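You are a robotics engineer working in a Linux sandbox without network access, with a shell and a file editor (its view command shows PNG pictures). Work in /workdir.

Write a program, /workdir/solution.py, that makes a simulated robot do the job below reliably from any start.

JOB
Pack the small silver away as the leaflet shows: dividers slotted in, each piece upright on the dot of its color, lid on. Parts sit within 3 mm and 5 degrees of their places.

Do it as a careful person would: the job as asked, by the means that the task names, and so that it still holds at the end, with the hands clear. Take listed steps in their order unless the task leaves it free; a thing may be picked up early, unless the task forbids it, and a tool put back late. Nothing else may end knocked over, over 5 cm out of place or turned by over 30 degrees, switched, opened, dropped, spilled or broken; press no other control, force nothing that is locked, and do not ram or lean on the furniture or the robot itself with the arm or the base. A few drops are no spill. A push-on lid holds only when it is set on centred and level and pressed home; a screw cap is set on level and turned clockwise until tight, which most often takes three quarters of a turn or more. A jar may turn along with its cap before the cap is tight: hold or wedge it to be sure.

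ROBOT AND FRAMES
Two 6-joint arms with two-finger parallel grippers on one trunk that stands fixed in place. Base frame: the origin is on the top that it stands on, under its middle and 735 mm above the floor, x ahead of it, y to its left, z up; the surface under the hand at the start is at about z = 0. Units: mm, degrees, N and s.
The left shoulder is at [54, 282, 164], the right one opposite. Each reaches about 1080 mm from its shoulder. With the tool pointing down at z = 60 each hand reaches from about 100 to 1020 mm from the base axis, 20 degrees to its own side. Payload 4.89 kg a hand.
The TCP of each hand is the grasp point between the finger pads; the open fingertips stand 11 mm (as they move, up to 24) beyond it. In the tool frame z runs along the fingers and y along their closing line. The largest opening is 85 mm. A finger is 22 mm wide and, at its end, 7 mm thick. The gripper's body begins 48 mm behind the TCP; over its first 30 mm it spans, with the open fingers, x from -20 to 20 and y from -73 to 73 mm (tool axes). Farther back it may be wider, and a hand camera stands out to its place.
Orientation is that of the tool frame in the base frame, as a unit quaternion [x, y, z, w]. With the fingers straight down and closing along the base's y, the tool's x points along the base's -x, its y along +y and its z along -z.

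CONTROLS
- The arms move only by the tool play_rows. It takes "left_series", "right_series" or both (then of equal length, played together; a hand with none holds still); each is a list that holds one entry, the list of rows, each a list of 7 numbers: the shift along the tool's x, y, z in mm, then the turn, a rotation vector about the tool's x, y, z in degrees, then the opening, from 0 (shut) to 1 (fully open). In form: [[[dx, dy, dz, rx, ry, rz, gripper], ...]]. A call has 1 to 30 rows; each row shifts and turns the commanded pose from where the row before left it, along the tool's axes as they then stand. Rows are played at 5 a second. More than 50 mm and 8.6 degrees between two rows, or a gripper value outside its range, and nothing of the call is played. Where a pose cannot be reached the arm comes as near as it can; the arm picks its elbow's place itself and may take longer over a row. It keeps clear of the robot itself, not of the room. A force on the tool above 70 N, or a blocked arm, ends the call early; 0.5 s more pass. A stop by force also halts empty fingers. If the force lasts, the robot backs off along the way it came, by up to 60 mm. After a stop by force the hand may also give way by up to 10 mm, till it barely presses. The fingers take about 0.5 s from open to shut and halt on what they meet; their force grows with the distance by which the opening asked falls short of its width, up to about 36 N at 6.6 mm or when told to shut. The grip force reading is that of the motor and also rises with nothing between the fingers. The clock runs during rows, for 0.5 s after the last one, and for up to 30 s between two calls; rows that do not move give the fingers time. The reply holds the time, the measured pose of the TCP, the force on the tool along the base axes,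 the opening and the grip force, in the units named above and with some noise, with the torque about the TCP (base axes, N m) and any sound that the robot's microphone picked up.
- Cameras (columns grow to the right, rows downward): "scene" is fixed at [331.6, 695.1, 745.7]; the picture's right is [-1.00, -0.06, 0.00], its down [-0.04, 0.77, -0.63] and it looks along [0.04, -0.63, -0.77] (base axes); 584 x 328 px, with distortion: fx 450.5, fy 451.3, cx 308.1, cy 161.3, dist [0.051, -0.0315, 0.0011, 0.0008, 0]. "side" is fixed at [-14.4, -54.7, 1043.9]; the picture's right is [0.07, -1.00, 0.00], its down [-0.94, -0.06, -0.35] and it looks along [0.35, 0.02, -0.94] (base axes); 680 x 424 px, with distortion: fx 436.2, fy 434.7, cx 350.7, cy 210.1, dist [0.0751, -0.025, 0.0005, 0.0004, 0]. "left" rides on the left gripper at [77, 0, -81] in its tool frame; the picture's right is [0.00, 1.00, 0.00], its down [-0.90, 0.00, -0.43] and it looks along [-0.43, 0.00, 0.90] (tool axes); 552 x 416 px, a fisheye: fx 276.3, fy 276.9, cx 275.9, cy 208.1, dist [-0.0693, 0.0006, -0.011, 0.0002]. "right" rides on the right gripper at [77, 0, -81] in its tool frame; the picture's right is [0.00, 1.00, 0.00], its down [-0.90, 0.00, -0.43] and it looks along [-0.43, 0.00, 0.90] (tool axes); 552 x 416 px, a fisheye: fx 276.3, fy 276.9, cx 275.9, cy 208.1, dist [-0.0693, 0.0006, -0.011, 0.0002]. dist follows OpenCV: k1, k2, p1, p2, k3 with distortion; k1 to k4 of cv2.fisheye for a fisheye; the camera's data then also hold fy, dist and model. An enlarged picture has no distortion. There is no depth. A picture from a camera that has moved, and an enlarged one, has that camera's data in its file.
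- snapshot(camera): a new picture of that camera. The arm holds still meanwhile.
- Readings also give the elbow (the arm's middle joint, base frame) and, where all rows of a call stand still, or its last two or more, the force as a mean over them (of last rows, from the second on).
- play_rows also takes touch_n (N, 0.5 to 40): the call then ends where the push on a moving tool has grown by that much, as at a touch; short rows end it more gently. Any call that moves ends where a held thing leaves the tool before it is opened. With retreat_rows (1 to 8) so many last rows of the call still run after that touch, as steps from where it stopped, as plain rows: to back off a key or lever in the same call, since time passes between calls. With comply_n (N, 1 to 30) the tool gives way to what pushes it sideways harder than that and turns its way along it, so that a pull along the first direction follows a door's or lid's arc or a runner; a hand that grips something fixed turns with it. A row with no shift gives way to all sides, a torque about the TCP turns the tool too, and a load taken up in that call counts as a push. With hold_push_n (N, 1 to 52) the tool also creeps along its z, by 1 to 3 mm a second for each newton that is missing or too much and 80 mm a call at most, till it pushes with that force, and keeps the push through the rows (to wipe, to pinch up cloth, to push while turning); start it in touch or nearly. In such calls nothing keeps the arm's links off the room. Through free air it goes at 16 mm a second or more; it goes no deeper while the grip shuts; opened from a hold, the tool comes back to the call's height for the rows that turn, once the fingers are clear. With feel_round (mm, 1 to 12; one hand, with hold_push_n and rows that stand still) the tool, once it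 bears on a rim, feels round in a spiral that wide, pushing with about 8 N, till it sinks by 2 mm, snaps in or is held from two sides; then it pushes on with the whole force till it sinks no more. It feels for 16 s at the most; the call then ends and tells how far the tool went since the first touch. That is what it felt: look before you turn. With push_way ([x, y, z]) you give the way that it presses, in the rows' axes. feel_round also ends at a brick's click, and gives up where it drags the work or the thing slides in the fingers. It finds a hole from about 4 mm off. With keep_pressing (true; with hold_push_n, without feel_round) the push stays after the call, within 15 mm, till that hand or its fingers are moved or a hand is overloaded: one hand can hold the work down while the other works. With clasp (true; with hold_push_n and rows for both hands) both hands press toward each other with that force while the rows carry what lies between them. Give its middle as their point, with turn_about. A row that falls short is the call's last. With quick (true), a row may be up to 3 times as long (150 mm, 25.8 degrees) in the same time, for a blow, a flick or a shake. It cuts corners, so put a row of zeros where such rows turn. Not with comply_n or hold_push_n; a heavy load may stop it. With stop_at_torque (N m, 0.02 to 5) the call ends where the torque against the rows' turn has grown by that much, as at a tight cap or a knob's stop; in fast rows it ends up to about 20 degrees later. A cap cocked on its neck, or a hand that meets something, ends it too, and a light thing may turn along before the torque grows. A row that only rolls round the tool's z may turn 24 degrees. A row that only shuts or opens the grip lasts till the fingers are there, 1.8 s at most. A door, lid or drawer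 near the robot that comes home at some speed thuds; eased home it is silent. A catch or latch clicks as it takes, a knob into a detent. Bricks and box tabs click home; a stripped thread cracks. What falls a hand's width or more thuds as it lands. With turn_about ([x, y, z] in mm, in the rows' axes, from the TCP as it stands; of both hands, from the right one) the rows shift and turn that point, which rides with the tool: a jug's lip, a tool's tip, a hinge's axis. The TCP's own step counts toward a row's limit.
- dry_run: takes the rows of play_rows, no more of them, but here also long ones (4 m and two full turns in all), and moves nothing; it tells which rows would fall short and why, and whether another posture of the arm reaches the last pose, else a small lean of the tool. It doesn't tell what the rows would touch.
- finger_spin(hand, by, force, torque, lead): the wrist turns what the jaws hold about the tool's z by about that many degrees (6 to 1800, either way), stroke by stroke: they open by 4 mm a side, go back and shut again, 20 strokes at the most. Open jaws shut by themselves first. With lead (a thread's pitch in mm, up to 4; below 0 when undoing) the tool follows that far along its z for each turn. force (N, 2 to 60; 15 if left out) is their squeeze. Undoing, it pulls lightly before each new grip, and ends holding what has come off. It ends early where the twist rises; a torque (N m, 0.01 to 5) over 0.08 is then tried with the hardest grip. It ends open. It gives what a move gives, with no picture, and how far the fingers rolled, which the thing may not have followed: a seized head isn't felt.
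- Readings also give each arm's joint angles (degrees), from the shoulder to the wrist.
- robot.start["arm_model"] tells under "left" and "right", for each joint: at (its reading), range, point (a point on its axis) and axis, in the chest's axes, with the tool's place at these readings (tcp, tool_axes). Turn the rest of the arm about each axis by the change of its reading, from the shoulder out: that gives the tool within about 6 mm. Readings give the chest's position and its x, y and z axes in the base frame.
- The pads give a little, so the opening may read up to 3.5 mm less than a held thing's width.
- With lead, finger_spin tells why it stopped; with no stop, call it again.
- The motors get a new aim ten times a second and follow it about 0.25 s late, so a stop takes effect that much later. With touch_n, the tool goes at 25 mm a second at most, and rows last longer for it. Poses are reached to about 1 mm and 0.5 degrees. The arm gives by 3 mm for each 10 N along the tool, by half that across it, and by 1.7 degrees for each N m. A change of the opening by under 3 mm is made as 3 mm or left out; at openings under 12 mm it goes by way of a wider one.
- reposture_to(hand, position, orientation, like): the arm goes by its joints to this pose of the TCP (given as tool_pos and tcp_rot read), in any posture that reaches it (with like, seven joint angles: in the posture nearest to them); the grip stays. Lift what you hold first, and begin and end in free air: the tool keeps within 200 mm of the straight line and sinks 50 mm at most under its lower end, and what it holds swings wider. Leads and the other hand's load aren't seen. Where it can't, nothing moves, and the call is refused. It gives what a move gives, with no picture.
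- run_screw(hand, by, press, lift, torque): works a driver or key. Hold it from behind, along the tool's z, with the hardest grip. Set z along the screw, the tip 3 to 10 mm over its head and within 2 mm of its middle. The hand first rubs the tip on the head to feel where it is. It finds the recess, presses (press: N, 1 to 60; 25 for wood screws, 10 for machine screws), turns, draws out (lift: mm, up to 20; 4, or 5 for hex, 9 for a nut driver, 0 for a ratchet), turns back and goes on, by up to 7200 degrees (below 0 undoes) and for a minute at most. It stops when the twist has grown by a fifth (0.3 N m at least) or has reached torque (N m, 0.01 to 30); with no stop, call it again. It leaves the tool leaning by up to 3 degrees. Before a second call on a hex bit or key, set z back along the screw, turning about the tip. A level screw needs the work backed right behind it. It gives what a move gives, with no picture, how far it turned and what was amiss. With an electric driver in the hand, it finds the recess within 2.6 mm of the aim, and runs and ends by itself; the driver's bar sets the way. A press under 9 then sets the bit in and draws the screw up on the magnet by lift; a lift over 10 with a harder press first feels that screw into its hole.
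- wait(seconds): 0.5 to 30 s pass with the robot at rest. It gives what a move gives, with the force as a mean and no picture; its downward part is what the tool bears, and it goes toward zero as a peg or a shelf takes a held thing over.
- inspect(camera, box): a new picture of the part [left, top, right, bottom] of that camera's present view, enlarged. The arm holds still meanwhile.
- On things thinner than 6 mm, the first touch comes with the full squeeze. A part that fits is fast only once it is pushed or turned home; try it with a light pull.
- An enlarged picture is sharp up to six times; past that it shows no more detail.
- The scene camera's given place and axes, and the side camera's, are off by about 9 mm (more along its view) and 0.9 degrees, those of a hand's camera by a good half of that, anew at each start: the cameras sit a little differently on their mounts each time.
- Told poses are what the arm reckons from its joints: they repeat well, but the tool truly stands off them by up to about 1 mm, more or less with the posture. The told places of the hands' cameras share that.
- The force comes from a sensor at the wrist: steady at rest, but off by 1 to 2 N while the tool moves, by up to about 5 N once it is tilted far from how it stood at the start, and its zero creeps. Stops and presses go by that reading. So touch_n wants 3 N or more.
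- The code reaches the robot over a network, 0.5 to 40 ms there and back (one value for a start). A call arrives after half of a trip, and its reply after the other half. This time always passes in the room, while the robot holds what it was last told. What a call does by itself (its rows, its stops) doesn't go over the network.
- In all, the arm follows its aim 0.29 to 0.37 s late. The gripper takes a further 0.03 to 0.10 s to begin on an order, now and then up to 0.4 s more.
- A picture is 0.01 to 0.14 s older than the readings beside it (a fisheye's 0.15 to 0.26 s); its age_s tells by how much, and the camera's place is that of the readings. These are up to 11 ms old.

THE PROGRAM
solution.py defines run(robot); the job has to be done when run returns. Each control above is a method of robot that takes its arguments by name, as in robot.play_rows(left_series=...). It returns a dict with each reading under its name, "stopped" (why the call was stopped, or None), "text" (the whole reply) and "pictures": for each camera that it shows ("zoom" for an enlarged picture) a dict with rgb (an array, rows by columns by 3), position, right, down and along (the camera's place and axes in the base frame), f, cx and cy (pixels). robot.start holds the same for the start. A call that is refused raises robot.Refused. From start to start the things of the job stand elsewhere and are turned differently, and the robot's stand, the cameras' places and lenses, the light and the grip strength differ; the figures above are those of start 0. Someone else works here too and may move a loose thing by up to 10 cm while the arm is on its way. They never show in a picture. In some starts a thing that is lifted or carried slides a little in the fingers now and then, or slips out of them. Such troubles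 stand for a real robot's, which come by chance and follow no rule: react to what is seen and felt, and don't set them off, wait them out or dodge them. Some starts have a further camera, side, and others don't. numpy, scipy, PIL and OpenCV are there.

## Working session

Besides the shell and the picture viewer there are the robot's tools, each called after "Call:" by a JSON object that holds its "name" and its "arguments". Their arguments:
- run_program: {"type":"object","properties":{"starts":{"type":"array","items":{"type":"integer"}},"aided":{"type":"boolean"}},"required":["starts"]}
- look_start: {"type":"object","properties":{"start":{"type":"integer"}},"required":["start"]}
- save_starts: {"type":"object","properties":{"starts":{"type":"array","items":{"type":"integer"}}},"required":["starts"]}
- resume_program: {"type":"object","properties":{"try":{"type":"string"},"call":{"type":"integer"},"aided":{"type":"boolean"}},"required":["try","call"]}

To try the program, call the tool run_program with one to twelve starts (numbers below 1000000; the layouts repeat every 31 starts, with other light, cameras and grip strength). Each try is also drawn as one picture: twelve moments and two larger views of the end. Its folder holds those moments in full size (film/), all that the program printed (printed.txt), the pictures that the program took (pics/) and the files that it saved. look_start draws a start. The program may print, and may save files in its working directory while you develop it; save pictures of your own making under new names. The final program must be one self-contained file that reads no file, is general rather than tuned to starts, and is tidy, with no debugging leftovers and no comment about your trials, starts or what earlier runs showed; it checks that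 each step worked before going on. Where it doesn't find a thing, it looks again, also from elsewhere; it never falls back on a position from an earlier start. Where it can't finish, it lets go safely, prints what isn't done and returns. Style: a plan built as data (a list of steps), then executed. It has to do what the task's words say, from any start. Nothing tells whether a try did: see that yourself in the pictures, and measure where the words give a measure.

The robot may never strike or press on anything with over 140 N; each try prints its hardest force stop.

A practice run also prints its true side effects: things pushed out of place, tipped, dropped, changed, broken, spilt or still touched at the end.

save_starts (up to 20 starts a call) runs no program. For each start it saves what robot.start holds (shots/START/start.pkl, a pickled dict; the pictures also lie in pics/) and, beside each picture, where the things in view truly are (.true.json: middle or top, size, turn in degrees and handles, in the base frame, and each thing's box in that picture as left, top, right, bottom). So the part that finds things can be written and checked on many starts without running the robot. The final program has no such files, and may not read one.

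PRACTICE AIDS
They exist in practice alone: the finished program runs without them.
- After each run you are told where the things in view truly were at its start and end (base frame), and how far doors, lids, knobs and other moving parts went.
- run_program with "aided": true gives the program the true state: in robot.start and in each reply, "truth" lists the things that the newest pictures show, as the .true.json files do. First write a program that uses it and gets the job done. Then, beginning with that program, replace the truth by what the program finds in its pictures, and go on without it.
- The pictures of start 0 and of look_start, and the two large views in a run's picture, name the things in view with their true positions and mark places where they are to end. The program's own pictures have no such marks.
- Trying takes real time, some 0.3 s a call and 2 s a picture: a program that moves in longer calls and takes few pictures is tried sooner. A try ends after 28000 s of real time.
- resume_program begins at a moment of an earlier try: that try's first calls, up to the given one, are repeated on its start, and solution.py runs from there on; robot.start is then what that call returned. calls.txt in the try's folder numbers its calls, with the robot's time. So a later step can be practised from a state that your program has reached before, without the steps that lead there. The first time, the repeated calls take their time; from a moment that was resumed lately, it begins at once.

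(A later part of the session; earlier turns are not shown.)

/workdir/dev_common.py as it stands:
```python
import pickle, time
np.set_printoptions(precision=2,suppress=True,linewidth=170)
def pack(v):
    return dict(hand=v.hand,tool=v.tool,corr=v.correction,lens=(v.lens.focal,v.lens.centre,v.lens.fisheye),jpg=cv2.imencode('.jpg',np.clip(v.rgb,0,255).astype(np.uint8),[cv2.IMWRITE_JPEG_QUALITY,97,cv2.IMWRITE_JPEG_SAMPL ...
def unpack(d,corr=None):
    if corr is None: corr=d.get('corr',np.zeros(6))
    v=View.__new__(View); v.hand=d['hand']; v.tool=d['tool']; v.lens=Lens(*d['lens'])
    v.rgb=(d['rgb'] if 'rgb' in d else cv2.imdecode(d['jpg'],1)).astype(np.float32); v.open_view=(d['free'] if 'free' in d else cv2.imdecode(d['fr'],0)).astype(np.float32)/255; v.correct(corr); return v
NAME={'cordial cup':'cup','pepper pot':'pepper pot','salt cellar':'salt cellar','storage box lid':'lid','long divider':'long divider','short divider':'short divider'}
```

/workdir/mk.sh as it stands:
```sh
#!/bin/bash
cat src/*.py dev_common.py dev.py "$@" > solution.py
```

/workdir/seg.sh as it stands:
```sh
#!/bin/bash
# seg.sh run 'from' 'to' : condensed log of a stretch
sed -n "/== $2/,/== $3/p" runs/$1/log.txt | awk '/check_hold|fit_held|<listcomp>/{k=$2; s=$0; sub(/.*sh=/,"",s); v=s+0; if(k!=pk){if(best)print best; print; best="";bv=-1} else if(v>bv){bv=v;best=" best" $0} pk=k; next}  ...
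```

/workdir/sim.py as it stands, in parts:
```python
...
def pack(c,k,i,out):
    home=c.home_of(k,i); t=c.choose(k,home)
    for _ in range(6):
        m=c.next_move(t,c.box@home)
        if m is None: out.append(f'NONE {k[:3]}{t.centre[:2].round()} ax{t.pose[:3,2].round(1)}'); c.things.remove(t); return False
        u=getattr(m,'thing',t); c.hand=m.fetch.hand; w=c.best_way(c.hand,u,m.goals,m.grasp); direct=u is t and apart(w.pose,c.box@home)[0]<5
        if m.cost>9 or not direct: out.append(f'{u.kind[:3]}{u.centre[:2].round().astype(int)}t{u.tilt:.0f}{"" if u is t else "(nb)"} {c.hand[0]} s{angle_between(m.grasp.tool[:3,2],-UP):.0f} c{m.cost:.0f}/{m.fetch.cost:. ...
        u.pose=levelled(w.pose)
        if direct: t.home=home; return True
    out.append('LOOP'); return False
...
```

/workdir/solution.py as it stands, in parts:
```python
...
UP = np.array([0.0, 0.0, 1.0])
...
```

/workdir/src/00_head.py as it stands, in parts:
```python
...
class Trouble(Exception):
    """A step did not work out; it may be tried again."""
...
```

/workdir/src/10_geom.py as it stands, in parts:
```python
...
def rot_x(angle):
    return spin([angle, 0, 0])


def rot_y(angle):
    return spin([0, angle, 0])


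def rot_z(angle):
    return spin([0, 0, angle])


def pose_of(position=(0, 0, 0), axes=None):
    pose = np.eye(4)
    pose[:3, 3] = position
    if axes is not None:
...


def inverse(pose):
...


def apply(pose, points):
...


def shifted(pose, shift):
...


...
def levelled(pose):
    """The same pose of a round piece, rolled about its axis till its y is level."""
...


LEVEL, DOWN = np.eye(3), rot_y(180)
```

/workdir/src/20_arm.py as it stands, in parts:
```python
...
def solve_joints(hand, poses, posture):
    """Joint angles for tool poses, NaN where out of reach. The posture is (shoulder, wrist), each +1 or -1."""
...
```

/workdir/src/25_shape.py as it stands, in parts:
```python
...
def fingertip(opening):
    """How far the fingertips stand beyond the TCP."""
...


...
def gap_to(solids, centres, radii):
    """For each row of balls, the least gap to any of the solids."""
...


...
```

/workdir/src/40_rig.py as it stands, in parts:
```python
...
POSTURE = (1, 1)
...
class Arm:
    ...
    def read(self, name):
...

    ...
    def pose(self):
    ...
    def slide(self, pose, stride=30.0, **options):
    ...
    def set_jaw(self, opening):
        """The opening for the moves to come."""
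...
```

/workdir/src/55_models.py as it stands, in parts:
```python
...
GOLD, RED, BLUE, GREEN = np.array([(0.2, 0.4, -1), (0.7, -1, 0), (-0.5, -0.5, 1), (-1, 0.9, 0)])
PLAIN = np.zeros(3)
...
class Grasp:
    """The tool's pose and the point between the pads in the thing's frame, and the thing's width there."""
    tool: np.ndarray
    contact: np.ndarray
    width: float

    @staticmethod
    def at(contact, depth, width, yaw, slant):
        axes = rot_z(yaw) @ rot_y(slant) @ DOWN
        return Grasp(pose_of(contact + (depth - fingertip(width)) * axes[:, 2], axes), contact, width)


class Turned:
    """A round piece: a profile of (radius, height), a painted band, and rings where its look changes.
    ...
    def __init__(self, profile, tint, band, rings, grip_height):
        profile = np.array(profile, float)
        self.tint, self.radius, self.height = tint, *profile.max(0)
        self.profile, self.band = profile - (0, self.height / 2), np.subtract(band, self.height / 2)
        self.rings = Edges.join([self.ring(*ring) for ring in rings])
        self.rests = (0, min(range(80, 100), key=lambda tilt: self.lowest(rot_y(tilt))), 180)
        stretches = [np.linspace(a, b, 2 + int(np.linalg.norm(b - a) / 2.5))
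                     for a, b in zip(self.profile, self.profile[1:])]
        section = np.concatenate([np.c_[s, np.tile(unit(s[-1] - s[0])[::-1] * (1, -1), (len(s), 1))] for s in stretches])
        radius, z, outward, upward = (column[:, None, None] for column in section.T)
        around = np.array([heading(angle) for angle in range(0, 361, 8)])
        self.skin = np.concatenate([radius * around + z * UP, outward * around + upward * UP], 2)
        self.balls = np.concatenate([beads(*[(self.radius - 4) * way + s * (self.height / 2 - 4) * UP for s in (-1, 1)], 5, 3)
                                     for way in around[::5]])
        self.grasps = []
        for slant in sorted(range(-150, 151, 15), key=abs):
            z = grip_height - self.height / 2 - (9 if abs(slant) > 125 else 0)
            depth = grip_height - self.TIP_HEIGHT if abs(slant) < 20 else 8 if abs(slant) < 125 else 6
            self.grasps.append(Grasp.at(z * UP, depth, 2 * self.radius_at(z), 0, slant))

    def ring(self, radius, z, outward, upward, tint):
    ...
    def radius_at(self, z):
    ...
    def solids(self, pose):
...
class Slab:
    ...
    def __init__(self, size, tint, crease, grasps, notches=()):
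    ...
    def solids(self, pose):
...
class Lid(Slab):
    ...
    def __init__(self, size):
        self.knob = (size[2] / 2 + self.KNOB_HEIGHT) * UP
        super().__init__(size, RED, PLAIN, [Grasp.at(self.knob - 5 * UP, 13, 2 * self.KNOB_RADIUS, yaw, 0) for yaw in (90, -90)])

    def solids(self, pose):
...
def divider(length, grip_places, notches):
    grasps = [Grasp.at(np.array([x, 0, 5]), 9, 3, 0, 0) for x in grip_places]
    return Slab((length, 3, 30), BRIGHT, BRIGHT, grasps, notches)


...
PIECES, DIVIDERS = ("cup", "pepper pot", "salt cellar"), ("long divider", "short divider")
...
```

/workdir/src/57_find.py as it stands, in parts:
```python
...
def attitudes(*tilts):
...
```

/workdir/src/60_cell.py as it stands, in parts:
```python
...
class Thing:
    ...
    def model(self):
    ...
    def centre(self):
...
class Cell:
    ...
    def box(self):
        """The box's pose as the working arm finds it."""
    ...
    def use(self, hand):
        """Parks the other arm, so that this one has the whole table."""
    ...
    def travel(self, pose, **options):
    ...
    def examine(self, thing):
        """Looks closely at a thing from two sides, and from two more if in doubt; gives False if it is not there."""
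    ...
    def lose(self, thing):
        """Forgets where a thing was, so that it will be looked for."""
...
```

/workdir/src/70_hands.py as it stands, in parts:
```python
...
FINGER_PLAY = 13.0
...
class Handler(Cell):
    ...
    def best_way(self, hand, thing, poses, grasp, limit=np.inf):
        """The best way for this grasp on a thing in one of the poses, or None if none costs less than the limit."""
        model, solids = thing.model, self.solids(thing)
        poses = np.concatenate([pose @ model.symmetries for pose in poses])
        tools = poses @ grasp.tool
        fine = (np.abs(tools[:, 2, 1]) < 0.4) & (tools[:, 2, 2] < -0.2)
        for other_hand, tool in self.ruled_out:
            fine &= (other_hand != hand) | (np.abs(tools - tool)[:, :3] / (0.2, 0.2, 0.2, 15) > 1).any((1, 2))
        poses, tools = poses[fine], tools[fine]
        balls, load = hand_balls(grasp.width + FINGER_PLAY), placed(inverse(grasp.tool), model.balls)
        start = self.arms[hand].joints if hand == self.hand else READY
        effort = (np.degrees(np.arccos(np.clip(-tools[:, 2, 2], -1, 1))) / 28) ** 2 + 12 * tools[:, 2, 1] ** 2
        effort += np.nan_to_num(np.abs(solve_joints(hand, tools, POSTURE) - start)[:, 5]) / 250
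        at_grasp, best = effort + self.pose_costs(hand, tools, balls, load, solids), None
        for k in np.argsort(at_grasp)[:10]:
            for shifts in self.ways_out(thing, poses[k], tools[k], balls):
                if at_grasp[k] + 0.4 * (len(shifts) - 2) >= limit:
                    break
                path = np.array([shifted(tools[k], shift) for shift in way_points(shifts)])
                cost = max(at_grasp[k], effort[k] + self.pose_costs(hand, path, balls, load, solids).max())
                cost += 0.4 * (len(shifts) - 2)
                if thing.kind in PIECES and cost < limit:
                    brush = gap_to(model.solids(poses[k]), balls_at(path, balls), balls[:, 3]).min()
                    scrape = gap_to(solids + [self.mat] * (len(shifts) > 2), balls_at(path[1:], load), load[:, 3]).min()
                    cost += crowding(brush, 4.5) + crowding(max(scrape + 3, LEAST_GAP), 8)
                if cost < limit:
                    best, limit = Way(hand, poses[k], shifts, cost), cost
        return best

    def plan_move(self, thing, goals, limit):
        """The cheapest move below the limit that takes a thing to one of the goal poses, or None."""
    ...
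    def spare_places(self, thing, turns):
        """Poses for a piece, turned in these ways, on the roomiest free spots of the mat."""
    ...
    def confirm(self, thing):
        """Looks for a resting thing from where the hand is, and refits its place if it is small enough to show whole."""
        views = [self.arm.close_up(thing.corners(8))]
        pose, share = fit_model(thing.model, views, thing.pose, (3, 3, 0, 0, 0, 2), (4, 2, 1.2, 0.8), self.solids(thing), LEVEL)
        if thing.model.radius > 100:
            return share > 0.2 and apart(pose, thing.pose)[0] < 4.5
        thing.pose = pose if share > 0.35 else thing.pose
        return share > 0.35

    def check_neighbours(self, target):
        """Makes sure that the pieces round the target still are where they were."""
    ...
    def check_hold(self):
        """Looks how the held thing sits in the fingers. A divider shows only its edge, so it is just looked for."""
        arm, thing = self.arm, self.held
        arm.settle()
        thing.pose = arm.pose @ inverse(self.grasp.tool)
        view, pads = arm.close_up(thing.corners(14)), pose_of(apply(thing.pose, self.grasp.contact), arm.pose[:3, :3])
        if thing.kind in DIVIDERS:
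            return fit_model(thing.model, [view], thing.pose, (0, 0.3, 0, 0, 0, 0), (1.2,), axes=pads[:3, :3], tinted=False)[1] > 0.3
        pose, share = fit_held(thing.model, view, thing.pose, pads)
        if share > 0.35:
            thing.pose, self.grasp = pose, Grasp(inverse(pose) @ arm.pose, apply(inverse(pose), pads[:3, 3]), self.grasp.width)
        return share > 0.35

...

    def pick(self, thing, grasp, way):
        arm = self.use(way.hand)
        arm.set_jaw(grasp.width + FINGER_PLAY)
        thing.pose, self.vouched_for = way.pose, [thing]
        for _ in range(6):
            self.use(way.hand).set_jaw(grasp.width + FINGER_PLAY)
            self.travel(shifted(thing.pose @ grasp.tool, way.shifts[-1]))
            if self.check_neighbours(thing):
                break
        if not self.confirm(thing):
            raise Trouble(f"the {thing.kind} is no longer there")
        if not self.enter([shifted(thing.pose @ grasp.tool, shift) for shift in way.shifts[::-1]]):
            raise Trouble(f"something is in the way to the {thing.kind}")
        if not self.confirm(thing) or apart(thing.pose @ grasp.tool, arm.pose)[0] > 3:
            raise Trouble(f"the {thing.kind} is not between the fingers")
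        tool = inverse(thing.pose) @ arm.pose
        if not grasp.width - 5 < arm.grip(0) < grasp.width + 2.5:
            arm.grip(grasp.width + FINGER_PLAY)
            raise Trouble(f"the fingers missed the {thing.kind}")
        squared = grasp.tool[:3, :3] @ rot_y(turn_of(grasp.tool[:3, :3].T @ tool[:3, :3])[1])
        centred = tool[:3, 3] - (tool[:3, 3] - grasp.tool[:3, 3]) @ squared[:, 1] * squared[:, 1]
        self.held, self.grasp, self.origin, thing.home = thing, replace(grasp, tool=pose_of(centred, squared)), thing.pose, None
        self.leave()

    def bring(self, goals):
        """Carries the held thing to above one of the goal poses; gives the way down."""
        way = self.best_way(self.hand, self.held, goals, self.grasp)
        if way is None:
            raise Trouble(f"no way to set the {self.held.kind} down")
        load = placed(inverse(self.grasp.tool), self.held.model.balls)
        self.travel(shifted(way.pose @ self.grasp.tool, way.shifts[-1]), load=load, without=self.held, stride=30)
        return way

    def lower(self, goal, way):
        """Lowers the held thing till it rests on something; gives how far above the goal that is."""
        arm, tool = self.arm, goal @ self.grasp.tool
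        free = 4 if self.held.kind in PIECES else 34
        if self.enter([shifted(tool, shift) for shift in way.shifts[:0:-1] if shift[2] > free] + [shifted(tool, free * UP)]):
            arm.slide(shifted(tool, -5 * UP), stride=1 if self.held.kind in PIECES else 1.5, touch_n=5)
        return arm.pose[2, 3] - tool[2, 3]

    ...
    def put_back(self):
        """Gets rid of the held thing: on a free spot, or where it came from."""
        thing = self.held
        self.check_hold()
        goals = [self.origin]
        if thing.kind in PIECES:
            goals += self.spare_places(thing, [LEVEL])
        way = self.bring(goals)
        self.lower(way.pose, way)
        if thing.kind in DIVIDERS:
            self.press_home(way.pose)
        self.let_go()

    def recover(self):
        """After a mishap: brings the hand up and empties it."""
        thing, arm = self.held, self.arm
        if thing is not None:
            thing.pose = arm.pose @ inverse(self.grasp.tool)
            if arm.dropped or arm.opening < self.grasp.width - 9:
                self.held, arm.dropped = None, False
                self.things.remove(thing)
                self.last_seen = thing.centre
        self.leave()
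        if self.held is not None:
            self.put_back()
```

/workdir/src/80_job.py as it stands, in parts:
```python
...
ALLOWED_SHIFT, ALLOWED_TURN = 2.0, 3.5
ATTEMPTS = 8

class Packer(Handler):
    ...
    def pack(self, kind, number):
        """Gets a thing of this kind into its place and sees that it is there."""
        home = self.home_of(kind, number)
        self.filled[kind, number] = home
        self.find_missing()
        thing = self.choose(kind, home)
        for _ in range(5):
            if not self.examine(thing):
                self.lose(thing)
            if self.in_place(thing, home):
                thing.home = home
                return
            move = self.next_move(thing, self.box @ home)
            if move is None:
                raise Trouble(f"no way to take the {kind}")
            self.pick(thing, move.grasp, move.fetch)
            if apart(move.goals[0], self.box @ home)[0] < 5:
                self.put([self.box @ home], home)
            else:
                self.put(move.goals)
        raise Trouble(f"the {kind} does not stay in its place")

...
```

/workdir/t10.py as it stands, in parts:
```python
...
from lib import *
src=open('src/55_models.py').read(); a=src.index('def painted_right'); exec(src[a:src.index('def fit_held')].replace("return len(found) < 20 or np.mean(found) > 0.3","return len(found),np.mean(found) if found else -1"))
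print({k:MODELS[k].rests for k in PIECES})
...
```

```bash
cd /workdir && cat > ed.py <<'E'
def sub(path,a,b):
    path='/workdir/'+path; s=open(path).read(); assert s.count(a)==1,(path,a,s.count(a)); open(path,'w').write(s.replace(a,b))
E
python3 - <<'E'
from ed import sub
sub('src/55_models.py','''    """The tool's pose and the point between the pads in the thing's frame, and the thing's width there."""
    tool: np.ndarray
    contact: np.ndarray
    width: float

    @staticmethod
    def at(contact, depth, width, yaw, slant):
        axes = rot_z(yaw) @ rot_y(slant) @ DOWN
        return Grasp(pose_of(contact + (depth - fingertip(width)) * axes[:, 2], axes), contact, width)
''','''    """The tool's pose and the point between the pads in the thing's frame, and the thing's width there."""
    tool: np.ndarray
    contact: np.ndarray
    width: float
    risk: float

    @staticmethod
    def at(contact, depth, width, turn=LEVEL, risk=0.0):
        """A grasp that is turned like this from straight down, with the fingertips `depth` beyond the contact."""
        axes = turn @ DOWN
        return Grasp(pose_of(contact + (depth - fingertip(width)) * axes[:, 2], axes), contact, width, risk)
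''')
sub('src/55_models.py','''            self.grasps.append(Grasp.at(z * UP, depth, 2 * self.radius_at(z), 0, slant))
''','''            self.grasps.append(Grasp.at(z * UP, depth, 2 * self.radius_at(z), rot_y(slant), 1.0 * (abs(slant) > 125)))
        self.grasps += [Grasp.at(0 * UP, 8, self.height, rot_x(side), 1.5) for side in (-90, 90)]
''')
sub('src/55_models.py','''        super().__init__(size, RED, PLAIN, [Grasp.at(self.knob - 5 * UP, 13, 2 * self.KNOB_RADIUS, yaw, 0) for yaw in (90, -90)])
''','''        grasps = [Grasp.at(self.knob - 5 * UP, 13, 2 * self.KNOB_RADIUS, rot_z(yaw)) for yaw in (90, -90)]
        super().__init__(size, RED, PLAIN, grasps)
''')
sub('src/55_models.py','Grasp.at(np.array([x, 0, 5]), 9, 3, 0, 0)','Grasp.at(np.array([x, 0, 5]), 9, 3)')
sub('src/70_hands.py','''        effort += np.nan_to_num(np.abs(solve_joints(hand, tools, POSTURE) - start)[:, 5]) / 250
''','''        effort += grasp.risk + np.nan_to_num(np.abs(solve_joints(hand, tools, POSTURE) - start)[:, 5]) / 250
''')
sub('src/70_hands.py','''            thing.pose, self.grasp = pose, Grasp(inverse(pose) @ arm.pose, apply(inverse(pose), pads[:3, 3]), self.grasp.width)
''','''            thing.pose = pose
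            self.grasp = replace(self.grasp, tool=inverse(pose) @ arm.pose, contact=apply(inverse(pose), pads[:3, 3]))
''')
sub('src/70_hands.py','''    def pick(self, thing, grasp, way):
        arm = self.use(way.hand)
        arm.set_jaw(grasp.width + FINGER_PLAY)
        thing.pose, self.vouched_for = way.pose, [thing]
        for _ in range(6):
            self.use(way.hand).set_jaw(grasp.width + FINGER_PLAY)
            self.travel(shifted(thing.pose @ grasp.tool, way.shifts[-1]))
            if self.check_neighbours(thing):
                break
''','''    def approach(self, way, grasp, **options):
        """Goes to the top of a way down."""
        try:
            self.travel(shifted(way.pose @ grasp.tool, way.shifts[-1]), **options)
        except NoWay:
            self.ruled_out.append((way.hand, way.pose @ grasp.tool))
            raise

    def pick(self, thing, grasp, way):
        arm, self.vouched_for = self.arms[way.hand], [thing]
        while True:
            thing.pose = way.pose
            self.use(way.hand).set_jaw(grasp.width + FINGER_PLAY)
            self.approach(way, grasp)
            if self.check_neighbours(thing):
                break
            way = self.best_way(way.hand, thing, [thing.pose], grasp, way.cost + 5)
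            if way is None:
                raise Trouble(f"the things round the {thing.kind} have moved")
''')
sub('src/70_hands.py','''        self.travel(shifted(way.pose @ self.grasp.tool, way.shifts[-1]), load=load, without=self.held, stride=30)
''','''        self.approach(way, self.grasp, load=load, without=self.held, stride=30)
''')
sub('src/70_hands.py','''            arm.slide(shifted(tool, -5 * UP), stride=1 if self.held.kind in PIECES else 1.5, touch_n=5)
''','''            arm.slide(shifted(tool, -12 * UP), stride=1 if self.held.kind in PIECES else 1.5, touch_n=5)
''')
sub('src/70_hands.py','''        """Gets rid of the held thing: on a free spot, or where it came from."""
        thing = self.held
        self.check_hold()
        goals = [self.origin]
        if thing.kind in PIECES:
            goals += self.spare_places(thing, [LEVEL])
        way = self.bring(goals)
''','''        """Gets rid of the held thing: where it came from or, a piece, on a free spot: standing, lying or as it hangs."""
        thing = self.held
        self.check_hold()
        choices = [[self.origin]]
        if thing.kind in PIECES:
            hanging = [turn @ DOWN @ self.grasp.tool[:3, :3].T for turn in attitudes((0, 45))]
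            choices = [self.spare_places(thing, [LEVEL]), self.spare_places(thing, attitudes((90, 45))),
                       [shifted(pose, 10 * UP) for pose in self.spare_places(thing, hanging)], [self.origin]]
        way = self.bring(next((goals for goals in choices
                               if goals and self.best_way(self.hand, thing, goals, self.grasp, 30)), choices[-1]))
''')
sub('src/70_hands.py','''    def recover(self):
''','''    def make_room(self, thing, goal):
        """Sets a loose piece aside that is close to this thing or to its goal; gives False if there is none to move."""
        def gap(pose):
            return gap_to(thing.solids() + thing.model.solids(goal), pose[None, None, :3, 3], 0)[0]

        loose = [other for other in self.things if other is not thing and other.kind in PIECES and other.home is None]
        for other in sorted((other for other in loose if gap(other.pose) < 90), key=lambda other: gap(other.pose)):
            if not self.examine(other):
                self.lose(other)
            for turns in ([LEVEL], attitudes((90, 45))):
                move = self.plan_move(other, [pose for pose in self.spare_places(other, turns) if gap(pose) > 100], 22)
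                if move:
                    self.pick(other, move.grasp, move.fetch)
                    self.put(move.goals)
                    return True
        return False

    def recover(self):
''')
sub('src/80_job.py','''        for _ in range(5):
            if not self.examine(thing):''','''        for _ in range(7):
            if not self.examine(thing):''')
sub('src/80_job.py','''            if move is None:
''','''            if (move is None or move.cost > 22) and self.make_room(thing, self.box @ home):
                continue
            if move is None:
''')
sub('src/80_job.py','ATTEMPTS = 8','ATTEMPTS = 10')
sub('sim.py','''        if m is None: out''','''        if m is None or m.cost>22:
            c.examine=lambda *_:True
            def pick(u,g,w): c.hand=w.hand; c.held,c.grasp=u,g
            def put(goals): w=c.best_way(c.hand,c.held,goals,c.grasp); out.append(f'room({m and round(m.cost)}) {c.held.kind[:3]}{c.held.centre[:2].round()}>{w.pose[:2,3].round()}'); c.held.pose=levelled(w.pose)
            c.pick,c.put=pick,put
            if c.make_room(t,c.box@home): continue
        if m is None: out''')
E
time python3 sim.py 15 1 4 14
```

```text
15 + cup[ 109 -285]t89 l s90 c4/2>t90
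15 - cup[ 109 -285]t89 l s60 c18/10
1 + 
1 - cup[  97 -293]t89 l s90 c5/2>t90
4 + 
4 - 
14 + cup[ 120 -241]t89 l s60 c12/5
14 - cup[ 120 -241]t89 l s60 c12/5
real	1m12.304s
user	1m12.282s
sys	0m0.118s
```

```bash
cd /workdir && ./mk.sh && python3 -c "import ast;ast.parse(open('solution.py').read())"
```

```text
(no output)
```

Call:
{"name": "run_program", "arguments": {"starts": [15,4,1,5,14,30], "aided": true}}

```text
start 15: the program ran to its end; ended at 1105 s after 708 calls; force stops 0; side effects: none; picture: runs/021_start15/film.png
truly, at the start (base frame, mm): long divider middle [315.0, 257.0, 23.0], turned 0.0 degrees; short divider middle [240.0, 317.0, 23.0], turned 0.0 degrees; short divider middle [240.0, 377.0, 23.0], turned 0.0 degrees; short divider middle [390.0, 317.0, 23.0], turned 0.0 degrees; short divider middle [390.0, 377.0, 23.0], turned 0.0 degrees; salt cellar middle [217.0, -244.0, 32.0], turned -40.0 degrees; cordial cup middle [81.0, -92.0, 28.0], turned -168.0 degrees; cordial cup middle [428.0, -327.0, 36.0], turned -135.0 degrees; cordial cup middle [351.0, -158.0, 36.0], turned -90.0 degrees; pepper pot middle [139.0, -225.0, 32.0], turned -9.0 degrees; pepper pot middle [314.0, -344.0, 36.0], turned 71.0 degrees; cordial cup middle [109.0, -285.0, 18.0], turned 79.0 degrees; cordial cup middle [248.0, -312.0, 36.0], turned -141.0 degrees; cordial cup middle [222.0, -143.0, 36.0], turned 11.0 degrees; salt cellar middle [425.0, -178.0, 32.0], turned -135.0 degrees; storage box lid middle [403.0, 47.0, 52.0], turned -90.0 degrees
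truly, at the end (base frame, mm): long divider middle [236.0, 49.0, 35.0], turned -90.0 degrees; short divider middle [240.0, 317.0, 23.0], turned 0.0 degrees; short divider middle [238.0, 378.0, 23.0], turned 0.0 degrees; short divider middle [384.0, 285.0, 10.0], turned -5.0 degrees; short divider middle [390.0, 377.0, 23.0], turned 0.0 degrees; salt cellar middle [217.0, -244.0, 32.0], turned -41.0 degrees; cordial cup middle [81.0, -92.0, 28.0], turned -168.0 degrees; cordial cup middle [428.0, -327.0, 36.0], turned -135.0 degrees; cordial cup middle [351.0, -158.0, 36.0], turned -90.0 degrees; pepper pot middle [138.0, -225.0, 32.0], turned -9.0 degrees; pepper pot middle [314.0, -344.0, 36.0], turned 71.0 degrees; cordial cup middle [109.0, -285.0, 18.0], turned 79.0 degrees; cordial cup middle [248.0, -312.0, 36.0], turned -141.0 degrees; cordial cup middle [222.0, -143.0, 36.0], turned 11.0 degrees; salt cellar middle [425.0, -178.0, 32.0], turned -135.0 degrees; storage box lid middle [403.0, 47.0, 52.0], turned -90.0 degrees
STOP 198 stopped in row 8 (right hand): the held thing left the tool; the commanded pose is now the measured one
pack long divider 1 of 1: the right arm was stopped in row 8 (right hand): the held thing left the tool; the commanded pose is now the measured one
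pack long divider 1 of 1: the long divider does not go down
pack long divider 1 of 1: the long divider does not go down
STOP 322 stopped in row 12 (right hand): the held thing left the tool; the commanded pose is now the measured one
pack long divider 1 of 1: the right arm was stopped in row 12 (right hand): the held thing left the tool; the commanded pose is now the measured one
pack long divider 1 of 1: the long divider does not go down
pack long divider 1 of 1: the long divider does not go down
pack long divider 1 of 1: the long divider does not go down
pack long divider 1 of 1: the long divider does not go down
pack long divider 1 of 1: the long divider does not go down
pack long divider 1 of 1: the long divider does not go down
Not done: pack long divider 1 of 1; pack short divider 1 of 4; pack short divider 2 of 4; pack short divider 3 of 4; pack short divider 4 of 4; pack cup 1 of 6; pack cup 2 of 6; pack cup 3 of 6; pack cup 4 of 6; pack cup 5 of 6; pack cup 6 of 6; pack pepper pot 1 of 2; pack pepper pot 2 of 2; pack salt cellar 1 of 2; pack salt cellar 2 of 2; check the box's contents; pack lid 1 of 1

start 4: the program ran to its end; ended at 1279 s after 940 calls; force stops 0; side effects: none; picture: runs/021_start4/film.png
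truly, at the start (base frame, mm): long divider middle [315.0, 257.0, 23.0], turned 0.0 degrees; short divider middle [240.0, 317.0, 23.0], turned 0.0 degrees; short divider middle [240.0, 377.0, 23.0], turned 0.0 degrees; short divider middle [390.0, 317.0, 23.0], turned 0.0 degrees; short divider middle [390.0, 377.0, 23.0], turned 0.0 degrees; salt cellar middle [263.0, -193.0, 32.0], turned -149.0 degrees; cordial cup middle [115.0, -42.0, 28.0], turned 139.0 degrees; cordial cup middle [288.0, -399.0, 19.0], turned 0.0 degrees; cordial cup middle [351.0, -158.0, 36.0], turned -90.0 degrees; pepper pot middle [52.0, -170.0, 28.0], turned -98.0 degrees; pepper pot middle [402.0, -335.0, 36.0], turned 93.0 degrees; cordial cup middle [335.0, -291.0, 36.0], turned -161.0 degrees; cordial cup middle [193.0, -346.0, 36.0], turned -96.0 degrees; cordial cup middle [91.0, -238.0, 28.0], turned 12.0 degrees; salt cellar middle [439.0, -170.0, 32.0], turned -73.0 degrees; storage box lid middle [403.0, 47.0, 52.0], turned -90.0 degrees
truly, at the end (base frame, mm): long divider middle [235.0, 48.0, 35.0], turned -90.0 degrees; short divider middle [235.0, -39.0, 35.0], turned 0.0 degrees; short divider middle [235.0, 77.0, 35.0], turned 0.0 degrees; short divider middle [235.0, 19.0, 35.0], turned 0.0 degrees; short divider middle [235.0, 135.0, 35.0], turned 0.0 degrees; salt cellar middle [204.0, -70.0, 44.0], turned 125.0 degrees; cordial cup middle [204.0, -11.0, 48.0], turned 127.0 degrees; cordial cup middle [265.0, 104.0, 48.0], turned -28.0 degrees; cordial cup middle [265.0, -10.0, 48.0], turned -9.0 degrees; pepper pot middle [265.0, -68.0, 48.0], turned 141.0 degrees; pepper pot middle [205.0, 163.0, 48.0], turned -96.0 degrees; cordial cup middle [265.0,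 46.0, 48.0], turned -120.0 degrees; cordial cup middle [205.0, 104.0, 48.0], turned -24.0 degrees; cordial cup middle [205.0, 46.0, 48.0], turned -30.0 degrees; salt cellar middle [264.0, 163.0, 44.0], turned -162.0 degrees; storage box lid middle [235.0, 48.0, 63.0], turned -90.0 degrees
pack cup 3 of 6: the cup is not between the fingers
pack cup 3 of 6: a cup is not where it was
The box is packed and its lid is on.

start 1: the program ran to its end; ended at 1262 s after 924 calls; force stops 0; side effects: none; picture: runs/021_start1/film.png
truly, at the start (base frame, mm): long divider middle [315.0, 257.0, 23.0], turned 0.0 degrees; short divider middle [240.0, 317.0, 23.0], turned 0.0 degrees; short divider middle [240.0, 377.0, 23.0], turned 0.0 degrees; short divider middle [390.0, 317.0, 23.0], turned 0.0 degrees; short divider middle [390.0, 377.0, 23.0], turned 0.0 degrees; salt cellar middle [80.0, -83.0, 24.0], turned 89.0 degrees; cordial cup middle [165.0, -186.0, 36.0], turned -136.0 degrees; cordial cup middle [467.0, -267.0, 36.0], turned 123.0 degrees; cordial cup middle [351.0, -158.0, 36.0], turned -90.0 degrees; pepper pot middle [267.0, -212.0, 36.0], turned -81.0 degrees; pepper pot middle [392.0, -301.0, 36.0], turned 71.0 degrees; cordial cup middle [97.0, -293.0, 19.0], turned -83.0 degrees; cordial cup middle [273.0, -308.0, 36.0], turned -90.0 degrees; cordial cup middle [212.0, -288.0, 36.0], turned 133.0 degrees; salt cellar middle [429.0, -158.0, 32.0], turned -90.0 degrees; storage box lid middle [403.0, 47.0, 52.0], turned -90.0 degrees
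truly, at the end (base frame, mm): long divider middle [236.0, 46.0, 35.0], turned -90.0 degrees; short divider middle [236.0, -41.0, 35.0], turned 0.0 degrees; short divider middle [236.0, 75.0, 35.0], turned 0.0 degrees; short divider middle [236.0, 17.0, 35.0], turned 0.0 degrees; short divider middle [236.0, 134.0, 35.0], turned 0.0 degrees; cordial cup middle [205.0, 105.0, 48.0], turned 156.0 degrees; cordial cup middle [265.0, -11.0, 48.0], turned 6.0 degrees; pepper pot middle [265.0, -68.0, 48.0], turned -19.0 degrees; pepper pot middle [204.0, 164.0, 48.0], turned 97.0 degrees; cordial cup middle [265.0, 105.0, 48.0], turned -119.0 degrees; cordial cup middle [266.0, 47.0, 48.0], turned -35.0 degrees; salt cellar middle [265.0, 163.0, 44.0], turned 0.0 degrees; storage box lid middle [235.0, 47.0, 63.0], turned -90.0 degrees; silver box leaflet middle [601.0, 8.0, 133.0], turned -90.0 degrees
The box is packed and its lid is on.

start 5: the program ran to its end; ended at 949 s after 673 calls; force stops 0; side effects: none; picture: runs/021_start5/film.png
truly, at the start (base frame, mm): long divider middle [315.0, 257.0, 23.0], turned 0.0 degrees; short divider middle [240.0, 317.0, 23.0], turned 0.0 degrees; short divider middle [240.0, 377.0, 23.0], turned 0.0 degrees; short divider middle [390.0, 317.0, 23.0], turned 0.0 degrees; short divider middle [390.0, 377.0, 23.0], turned 0.0 degrees; salt cellar middle [83.0, -145.0, 24.0], turned -33.0 degrees; cordial cup middle [277.0, -147.0, 36.0], turned 101.0 degrees; cordial cup middle [317.0, -412.0, 18.0], turned -10.0 degrees; cordial cup middle [351.0, -158.0, 36.0], turned -90.0 degrees; pepper pot middle [61.0, -245.0, 28.0], turned -61.0 degrees; pepper pot middle [394.0, -341.0, 36.0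], turned -22.0 degrees; cordial cup middle [264.0, -223.0, 36.0], turned 141.0 degrees; cordial cup middle [175.0, -314.0, 36.0], turned -59.0 degrees; cordial cup middle [351.0, -233.0, 36.0], turned -90.0 degrees; salt cellar middle [429.0, -158.0, 32.0], turned -90.0 degrees; storage box lid middle [403.0, 47.0, 52.0], turned -90.0 degrees
truly, at the end (base frame, mm): long divider middle [221.0, 114.0, 35.0], turned -165.0 degrees; short divider middle [137.0, 91.0, 35.0], turned -75.0 degrees; short divider middle [249.0, 121.0, 35.0], turned -75.0 degrees; short divider middle [193.0, 106.0, 35.0], turned -75.0 degrees; short divider middle [304.0, 142.0, 51.0], turned -73.0 degrees; salt cellar middle [83.0, -145.0, 24.0], turned -33.0 degrees; cordial cup middle [263.0, -192.0, 36.0], turned 60.0 degrees; cordial cup middle [317.0, -412.0, 18.0], turned -10.0 degrees; cordial cup middle [316.0, -267.0, 36.0], turned -81.0 degrees; pepper pot middle [61.0, -245.0, 28.0], turned -61.0 degrees; pepper pot middle [394.0, -341.0, 36.0], turned -22.0 degrees; cordial cup middle [259.0, -229.0, 36.0], turned 155.0 degrees; cordial cup middle [175.0, -314.0, 36.0], turned -59.0 degrees; cordial cup middle [353.0, -273.0, 36.0], turned -55.0 degrees; salt cellar middle [448.0, -187.0, 32.0], turned -24.0 degrees; storage box lid middle [373.0, -99.0, 52.0], turned -98.0 degrees
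pack long divider 1 of 1: the long divider does not go down
pack long divider 1 of 1: the long divider is no longer there
STOP 277 stopped in row 6 (right hand): the held thing left the tool; the commanded pose is now the measured one
pack short divider 1 of 4: the right arm was stopped in row 6 (right hand): the held thing left the tool; the commanded pose is now the measured one
pack short divider 4 of 4: the short divider does not go down
pack short divider 4 of 4: a short divider is not where it was
pack short divider 4 of 4: the short divider is not between the fingers
pack short divider 4 of 4: a short divider is not where it was
pack short divider 4 of 4: something is in the way to the short divider
STOP 589 stopped in row 10 (left hand): the held thing left the tool; the commanded pose is now the measured one
pack short divider 4 of 4: the left arm was stopped in row 10 (left hand): the held thing left the tool; the commanded pose is now the measured one
pack short divider 4 of 4: the fingers missed the short divider
pack short divider 4 of 4: something is in the way to the short divider
pack short divider 4 of 4: a short divider is not where it was
pack short divider 4 of 4: something is in the way to the short divider
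Not done: pack short divider 4 of 4; pack cup 1 of 6; pack cup 2 of 6; pack cup 3 of 6; pack cup 4 of 6; pack cup 5 of 6; pack cup 6 of 6; pack pepper pot 1 of 2; pack pepper pot 2 of 2; pack salt cellar 1 of 2; pack salt cellar 2 of 2; check the box's contents; pack lid 1 of 1

start 14: the program ran to its end; ended at 1336 s after 986 calls; force stops 0; side effects: none; picture: runs/021_start14/film.png
truly, at the start (base frame, mm): long divider middle [315.0, 157.0, 23.0], turned 0.0 degrees; short divider middle [240.0, 217.0, 23.0], turned 0.0 degrees; short divider middle [240.0, 277.0, 23.0], turned 0.0 degrees; short divider middle [390.0, 217.0, 23.0], turned 0.0 degrees; short divider middle [390.0, 277.0, 23.0], turned 0.0 degrees; salt cellar middle [193.0, -390.0, 32.0], turned -1.0 degrees; cordial cup middle [120.0, -241.0, 19.0], turned 74.0 degrees; cordial cup middle [350.0, -443.0, 36.0], turned -22.0 degrees; cordial cup middle [352.0, -273.0, 36.0], turned 73.0 degrees; pepper pot middle [84.0, -144.0, 28.0], turned -6.0 degrees; pepper pot middle [461.0, -389.0, 36.0], turned 157.0 degrees; cordial cup middle [3.0, -298.0, 28.0], turned -157.0 degrees; cordial cup middle [261.0, -447.0, 36.0], turned -69.0 degrees; cordial cup middle [351.0, -333.0, 36.0], turned -90.0 degrees; salt cellar middle [429.0, -258.0, 32.0], turned -90.0 degrees; storage box lid middle [403.0, -53.0, 52.0], turned -90.0 degrees
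truly, at the end (base frame, mm): long divider middle [236.0, -53.0, 35.0], turned -90.0 degrees; short divider middle [236.0, -139.0, 35.0], turned 0.0 degrees; short divider middle [236.0, -24.0, 35.0], turned 0.0 degrees; short divider middle [236.0, -81.0, 35.0], turned 0.0 degrees; short divider middle [235.0, 34.0, 35.0], turned 0.0 degrees; salt cellar middle [205.0, -170.0, 44.0], turned -144.0 degrees; cordial cup middle [265.0, 5.0, 48.0], turned 148.0 degrees; cordial cup middle [204.0, 5.0, 48.0], turned 30.0 degrees; cordial cup middle [205.0, -110.0, 48.0], turned 109.0 degrees; pepper pot middle [265.0, -169.0, 48.0], turned 6.0 degrees; pepper pot middle [205.0, 63.0, 48.0], turned 169.0 degrees; cordial cup middle [204.0, -52.0, 48.0], turned -119.0 degrees; cordial cup middle [265.0, -53.0, 48.0], turned -101.0 degrees; cordial cup middle [265.0, -112.0, 48.0], turned -39.0 degrees; salt cellar middle [265.0, 63.0, 44.0], turned -86.0 degrees; storage box lid middle [235.0, -53.0, 63.0], turned -90.0 degrees
STOP 814 stopped in row 8 (left hand): the held thing left the tool; the commanded pose is now the measured one
pack salt cellar 1 of 2: the left arm was stopped in row 8 (left hand): the held thing left the tool; the commanded pose is now the measured one
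The box is packed and its lid is on.

start 30: the program ran to its end; ended at 1228 s after 876 calls; force stops 0; side effects: none; picture: runs/021_start30/film.png
truly, at the start (base frame, mm): long divider middle [315.0, 157.0, 23.0], turned 0.0 degrees; short divider middle [240.0, 217.0, 23.0], turned 0.0 degrees; short divider middle [240.0, 277.0, 23.0], turned 0.0 degrees; short divider middle [390.0, 217.0, 23.0], turned 0.0 degrees; short divider middle [390.0, 277.0, 23.0], turned 0.0 degrees; salt cellar middle [190.0, -321.0, 32.0], turned 151.0 degrees; cordial cup middle [296.0, -340.0, 36.0], turned 44.0 degrees; cordial cup middle [435.0, -391.0, 36.0], turned -80.0 degrees; cordial cup middle [351.0, -258.0, 36.0], turned -90.0 degrees; pepper pot middle [191.0, -253.0, 36.0], turned -81.0 degrees; pepper pot middle [330.0, -432.0, 36.0], turned -105.0 degrees; cordial cup middle [191.0, -388.0, 36.0], turned -152.0 degrees; cordial cup middle [261.0, -491.0, 19.0], turned -179.0 degrees; cordial cup middle [99.0, -123.0, 28.0], turned 149.0 degrees; salt cellar middle [411.0, -249.0, 32.0], turned 145.0 degrees; storage box lid middle [403.0, -53.0, 52.0], turned -90.0 degrees
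truly, at the end (base frame, mm): long divider middle [236.0, -53.0, 35.0], turned -90.0 degrees; short divider middle [236.0, -140.0, 35.0], turned 0.0 degrees; short divider middle [236.0, -23.0, 35.0], turned 0.0 degrees; short divider middle [235.0, -81.0, 35.0], turned 0.0 degrees; short divider middle [235.0, 35.0, 35.0], turned 0.0 degrees; salt cellar middle [205.0, -169.0, 44.0], turned 38.0 degrees; cordial cup middle [205.0, -53.0, 48.0], turned 69.0 degrees; cordial cup middle [206.0, 5.0, 48.0], turned -83.0 degrees; cordial cup middle [265.0, -111.0, 48.0], turned -66.0 degrees; pepper pot middle [265.0, -169.0, 48.0], turned -161.0 degrees; pepper pot middle [205.0, 64.0, 48.0], turned 47.0 degrees; cordial cup middle [264.0, -52.0, 48.0], turned -92.0 degrees; cordial cup middle [265.0, 6.0, 48.0], turned -170.0 degrees; cordial cup middle [205.0, -111.0, 48.0], turned 128.0 degrees; salt cellar middle [265.0, 64.0, 44.0], turned 126.0 degrees; storage box lid middle [235.0, -53.0, 63.0], turned -90.0 degrees
The box is packed and its lid is on.
```

```bash
cd /workdir && ./seg.sh 021_start15 "pack long" "take" 200 | head -70
```

```text
== pack long divider 1 of 1 c134 199s
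 fit8 c141 measure long divider sh=0.76 at=[314.9 256.9 22.6] mv[-1.1 -1.1 -0.4] 0.5deg t0.5 y180.0 err=[-0.1 -0.1 -0.4] tt0 ty0.0
 next_move c141 0.0s long divider [314.92 256.86 22.6 ] tilt 1 -> right cost 0.4/0.0 slant 0 legs 2 goals 1 [235.04 46.96 34.89]
 fit9 c145 confirm long divider sh=1.00 at=[314.7 256.6 22.6] mv[-0.2 -0.2 0. ] 0.0deg t0.5 y180.0 err=[-0.3 -0.4 -0.4] tt0 ty0.0
 fit10 c155 confirm long divider sh=0.90 at=[314.9 256.2 22.6] mv[-0. -0.6 0. ] 0.0deg t0.5 y-180.0 err=[-0.1 -0.8 -0.4] tt0 ty0.0
 pick c157 8.1s opening 2.8 F [-1. -1. -1.1]
 fit11 c161 check_hold long divider sh=0.90 at=[235.9 46. 108. ] mv[-0.3 -0. 0. ] 0.0deg t0.3 y90.2 err=[-0.1 0. -1. ] tt0 ty-90.0
 call 172 {'touch_n': 5} pos [234.7, 46.7, 54.3] F [0.3, -0.7, 0.4] T [0.3, 0.06, 0.01] touch []
 lower c172 8.5s short -0.4 goal [234.62 46.93 34.89] 89.97
 call 173 {'hold_push_n': 14} pos [235.0, 47.1, 54.2] F [-1.1, -3.3, 12.0] T [0.23, 0.08, 0.01] []
 press_home c173 2.0s short -0.5
 fit12 c182 measure long divider sh=0.64 at=[235.2 47. 38.5] mv[ 0.1 -0. 3.6] 1.4deg t1.4 y-90.0 err=[ 0.2 -0. 3.5] tt0 ty-90.0
 next_move c182 0.1s long divider [235.16 46.96 38.47] tilt 1 -> right cost 0.4/0.2 slant 0 legs 2 goals 1 [235.04 46.96 34.89]
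 fit13 c186 confirm long divider sh=0.94 at=[234.9 47.1 38.5] mv[-0.2 0.1 0. ] 0.1deg t1.4 y89.9 err=[-0.1 0.1 3.5] tt0 ty-90.0
 fit14 c196 confirm long divider sh=0.74 at=[234.7 46.9 38.5] mv[-0.4 -0. 0. ] 0.1deg t1.4 y89.9 err=[-0.3 -0.1 3.5] tt0 ty-90.0
!! STOP 198 stopped in row 8 (right hand): the held thing left the tool; the commanded pose is now the measured one
STOP 198 time: 314.8
left_tool_pos: [-265.4, 684.3, 269.8]
left_tcp_rot: [0.985, -0.175, 0.001, 0.001]
left_wrist_force: [0.5, 0.1, -0.2]
left_torque: [0.0, 0.08, 0.01]
left_opening: 85.1
left_grip_force: 0.1
left_joint angles: [-159.5, -12.0, 0.0, 112.0, 99.9, 90.1, 0.4]
left_elbow: [145.1, 395.9, 579.8]
right_tool_pos: [235.4, 46.8, 105.9]
right_tcp_rot: [0.708, -0.706, 0.006, 0.01]
right_wrist_force: [-0.5, -0.9, -0.3]
right_torque: [0.13, -0.06, -0.01]
right_opening: 0.0
right_grip_force: 20.8
right_joint angles: [54.1, 9.6, 0.0, 116.9, 125.2, 90.5, -36.0]
right_elbow: [96.1, -358.0, 583.1]
right joints allow a turn about the tool's z of: [210.0, -140.0]
chest position: [0.0, -0.1, 163.9]
chest axes: [[1.0, 0.0, 0.0], [0.0, 1.0, 0.0], [0.0, 0.0, 1.0]]
stopped in row 8 (right hand): the held thing left the tool; the commanded pose is now the measured one
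!! pack long divider 1 of 1: the right arm was stopped in row 8 (right hand): the held thing left the tool; the commanded pose is now the measured one
 stock2 c209 3 ['long divider']
 candidates c209 2.8s long divider [340. 28. 23.]0? [176. 36. 23.]0? [324. 316. 23.]0? [296. 48. 23.]0? [338. 64. 23.]0? [336. 376. 23.]0? [310. 376. 23.]0? [308. 376. 23.]0?
 fit15 c215 measure long divider sh=0.59 at=[326.8 317. 22.5] mv[ 2.8 1. -0.5] 0.2deg t0.2 y180.0 err=[ 90.8 271. -12.5] tt0 ty-90.0
 fit16 c221 measure long divider sh=0.71 at=[327.1 317.3 23.1] mv[0.3 0.2 0.7] 1.5deg t1.3 y179.9 err=[ 91.1 271.3 -11.9] tt0 ty-90.0
 next_move c221 0.0s long divider [327.14 317.26 23.15] tilt 1 -> right cost 3.1/3.1 slant 0 legs 2 goals 1 [235.04 46.96 34.89]
 fit17 c225 confirm long divider sh=0.88 at=[327.2 317.2 23.1] mv[ 0.1 -0.1 0. ] 0.0deg t1.3 y180.0 err=[ 91.2 271.2 -11.9] tt0 ty-90.0
 fit18 c235 confirm long divider sh=0.91 at=[327.1 316.8 23.1] mv[-0. -0.5 0. ] 0.0deg t1.3 y179.9 err=[ 91.1 270.8 -11.9] tt0 ty-90.0
 pick c237 9.4s opening 2.8 F [ 0.2 -1.5 -0.3]
 fit19 c241 check_hold long divider sh=0.65 at=[234.5 46.8 106.3] mv[-0.1 -0. -0. ] 0.0deg t0.1 y90.2 err=[-1.5 0.8 71.3] tt0 ty-90.0
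 call 252 {'touch_n': 5} pos [236.2, 47.0, 85.7] F [0.0, -0.8, 1.4] T [0.09, 0.0, 0.0] touch []
 lower c252 6.7s short 30.3 goal [235.37 46.86 34.89] 90.00
 call 253 {'hold_push_n': 14} pos [236.1, 47.2, 85.4] F [-0.7, -1.1, 12.8] T [0.05, -0.11, 0.0] []
 call 254 {'hold_push_n': 7} pos [235.8, 46.5, 85.5] F [0.7, -1.7, 6.1] T [0.17, 0.09, -0.02] []
 call 255 {'hold_push_n': 14} pos [236.2, 46.6, 85.3] F [0.1, -0.9, 14.4] T [0.0, 0.04, -0.01] []
 call 256 {'hold_push_n': 7} pos [234.4, 45.9, 85.3] F [0.0, -1.7, 5.2] T [0.14, 0.02, 0.01] []
 call 257 {'hold_push_n': 14} pos [234.4, 46.6, 85.4] F [-0.5, -1.0, 12.4] T [0.11, -0.05, 0.01] []
 press_home c257 17.2s short 30.0
!! pack long divider 1 of 1: the long divider does not go down
 fit20 c260 check_hold long divider sh=0.75 at=[235. 46.6 102. ] mv[-0. -0. 0.] 0.0deg t0.6 y90.2 err=[-1. -0.4 67. ] tt0 ty-90.0
 call 272 {'touch_n': 5} pos [327.8, 316.8, 43.7] F [0.0, -1.7, 0.0] T [0.19, -0.02, 0.02] touch []
 lower c272 8.5s short 0.1 goal [327.14 317.26 23.15] 179.94
 call 273 {'hold_push_n': 14} pos [328.1, 317.2, 43.4] F [-1.7, -5.8, 14.0] T [0.0, -0.02, -0.02] []
 press_home c273 2.0s short -0.2
 put_back c275 16.2s done
 fit21 c282 measure long divider sh=0.62 at=[326.9 316.7 23.7] mv[-1.1 -0.9 0.8] 0.4deg t1.2 y179.8 err=[ 90.9 269.7 -11.3] tt0 ty-90.0
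 next_move c282 0.0s long divider [326.88 316.71 23.69] tilt 1 -> right cost 3.6/3.6 slant 0 legs 2 goals 1 [235.04 46.96 34.89]
 fit22 c286 confirm long divider sh=0.78 at=[327. 317.1 23.7] mv[0.2 0.4 0. ] 0.2deg t1.2 y180.0 err=[ 91. 270.1 -11.3] tt0 ty-90.0
 fit23 c296 confirm long divider sh=0.79 at=[326.9 317.1 23.7] mv[-0. 0.4 0. ] 0.3deg t1.2 y-180.0 err=[ 90.9 270.1 -11.3] tt0 ty-90.0
 pick c298 9.9s opening 2.8 F [-0.2 -0.9 -0.8]
 fit24 c302 check_hold long divider sh=0.40 at=[234.6 47.5 106.3] mv[0.2 0. 0. ] 0.0deg t0.0 y90.2 err=[-1.4 0.5 71.3] tt0 ty-90.0
 call 313 {'touch_n': 5} pos [235.1, 48.1, 86.3] F [0.2, -0.9, 0.7] T [0.19, -0.01, 0.02] touch []
 lower c313 7.0s short 30.8 goal [235.29 47.04 34.89] 90.01
```

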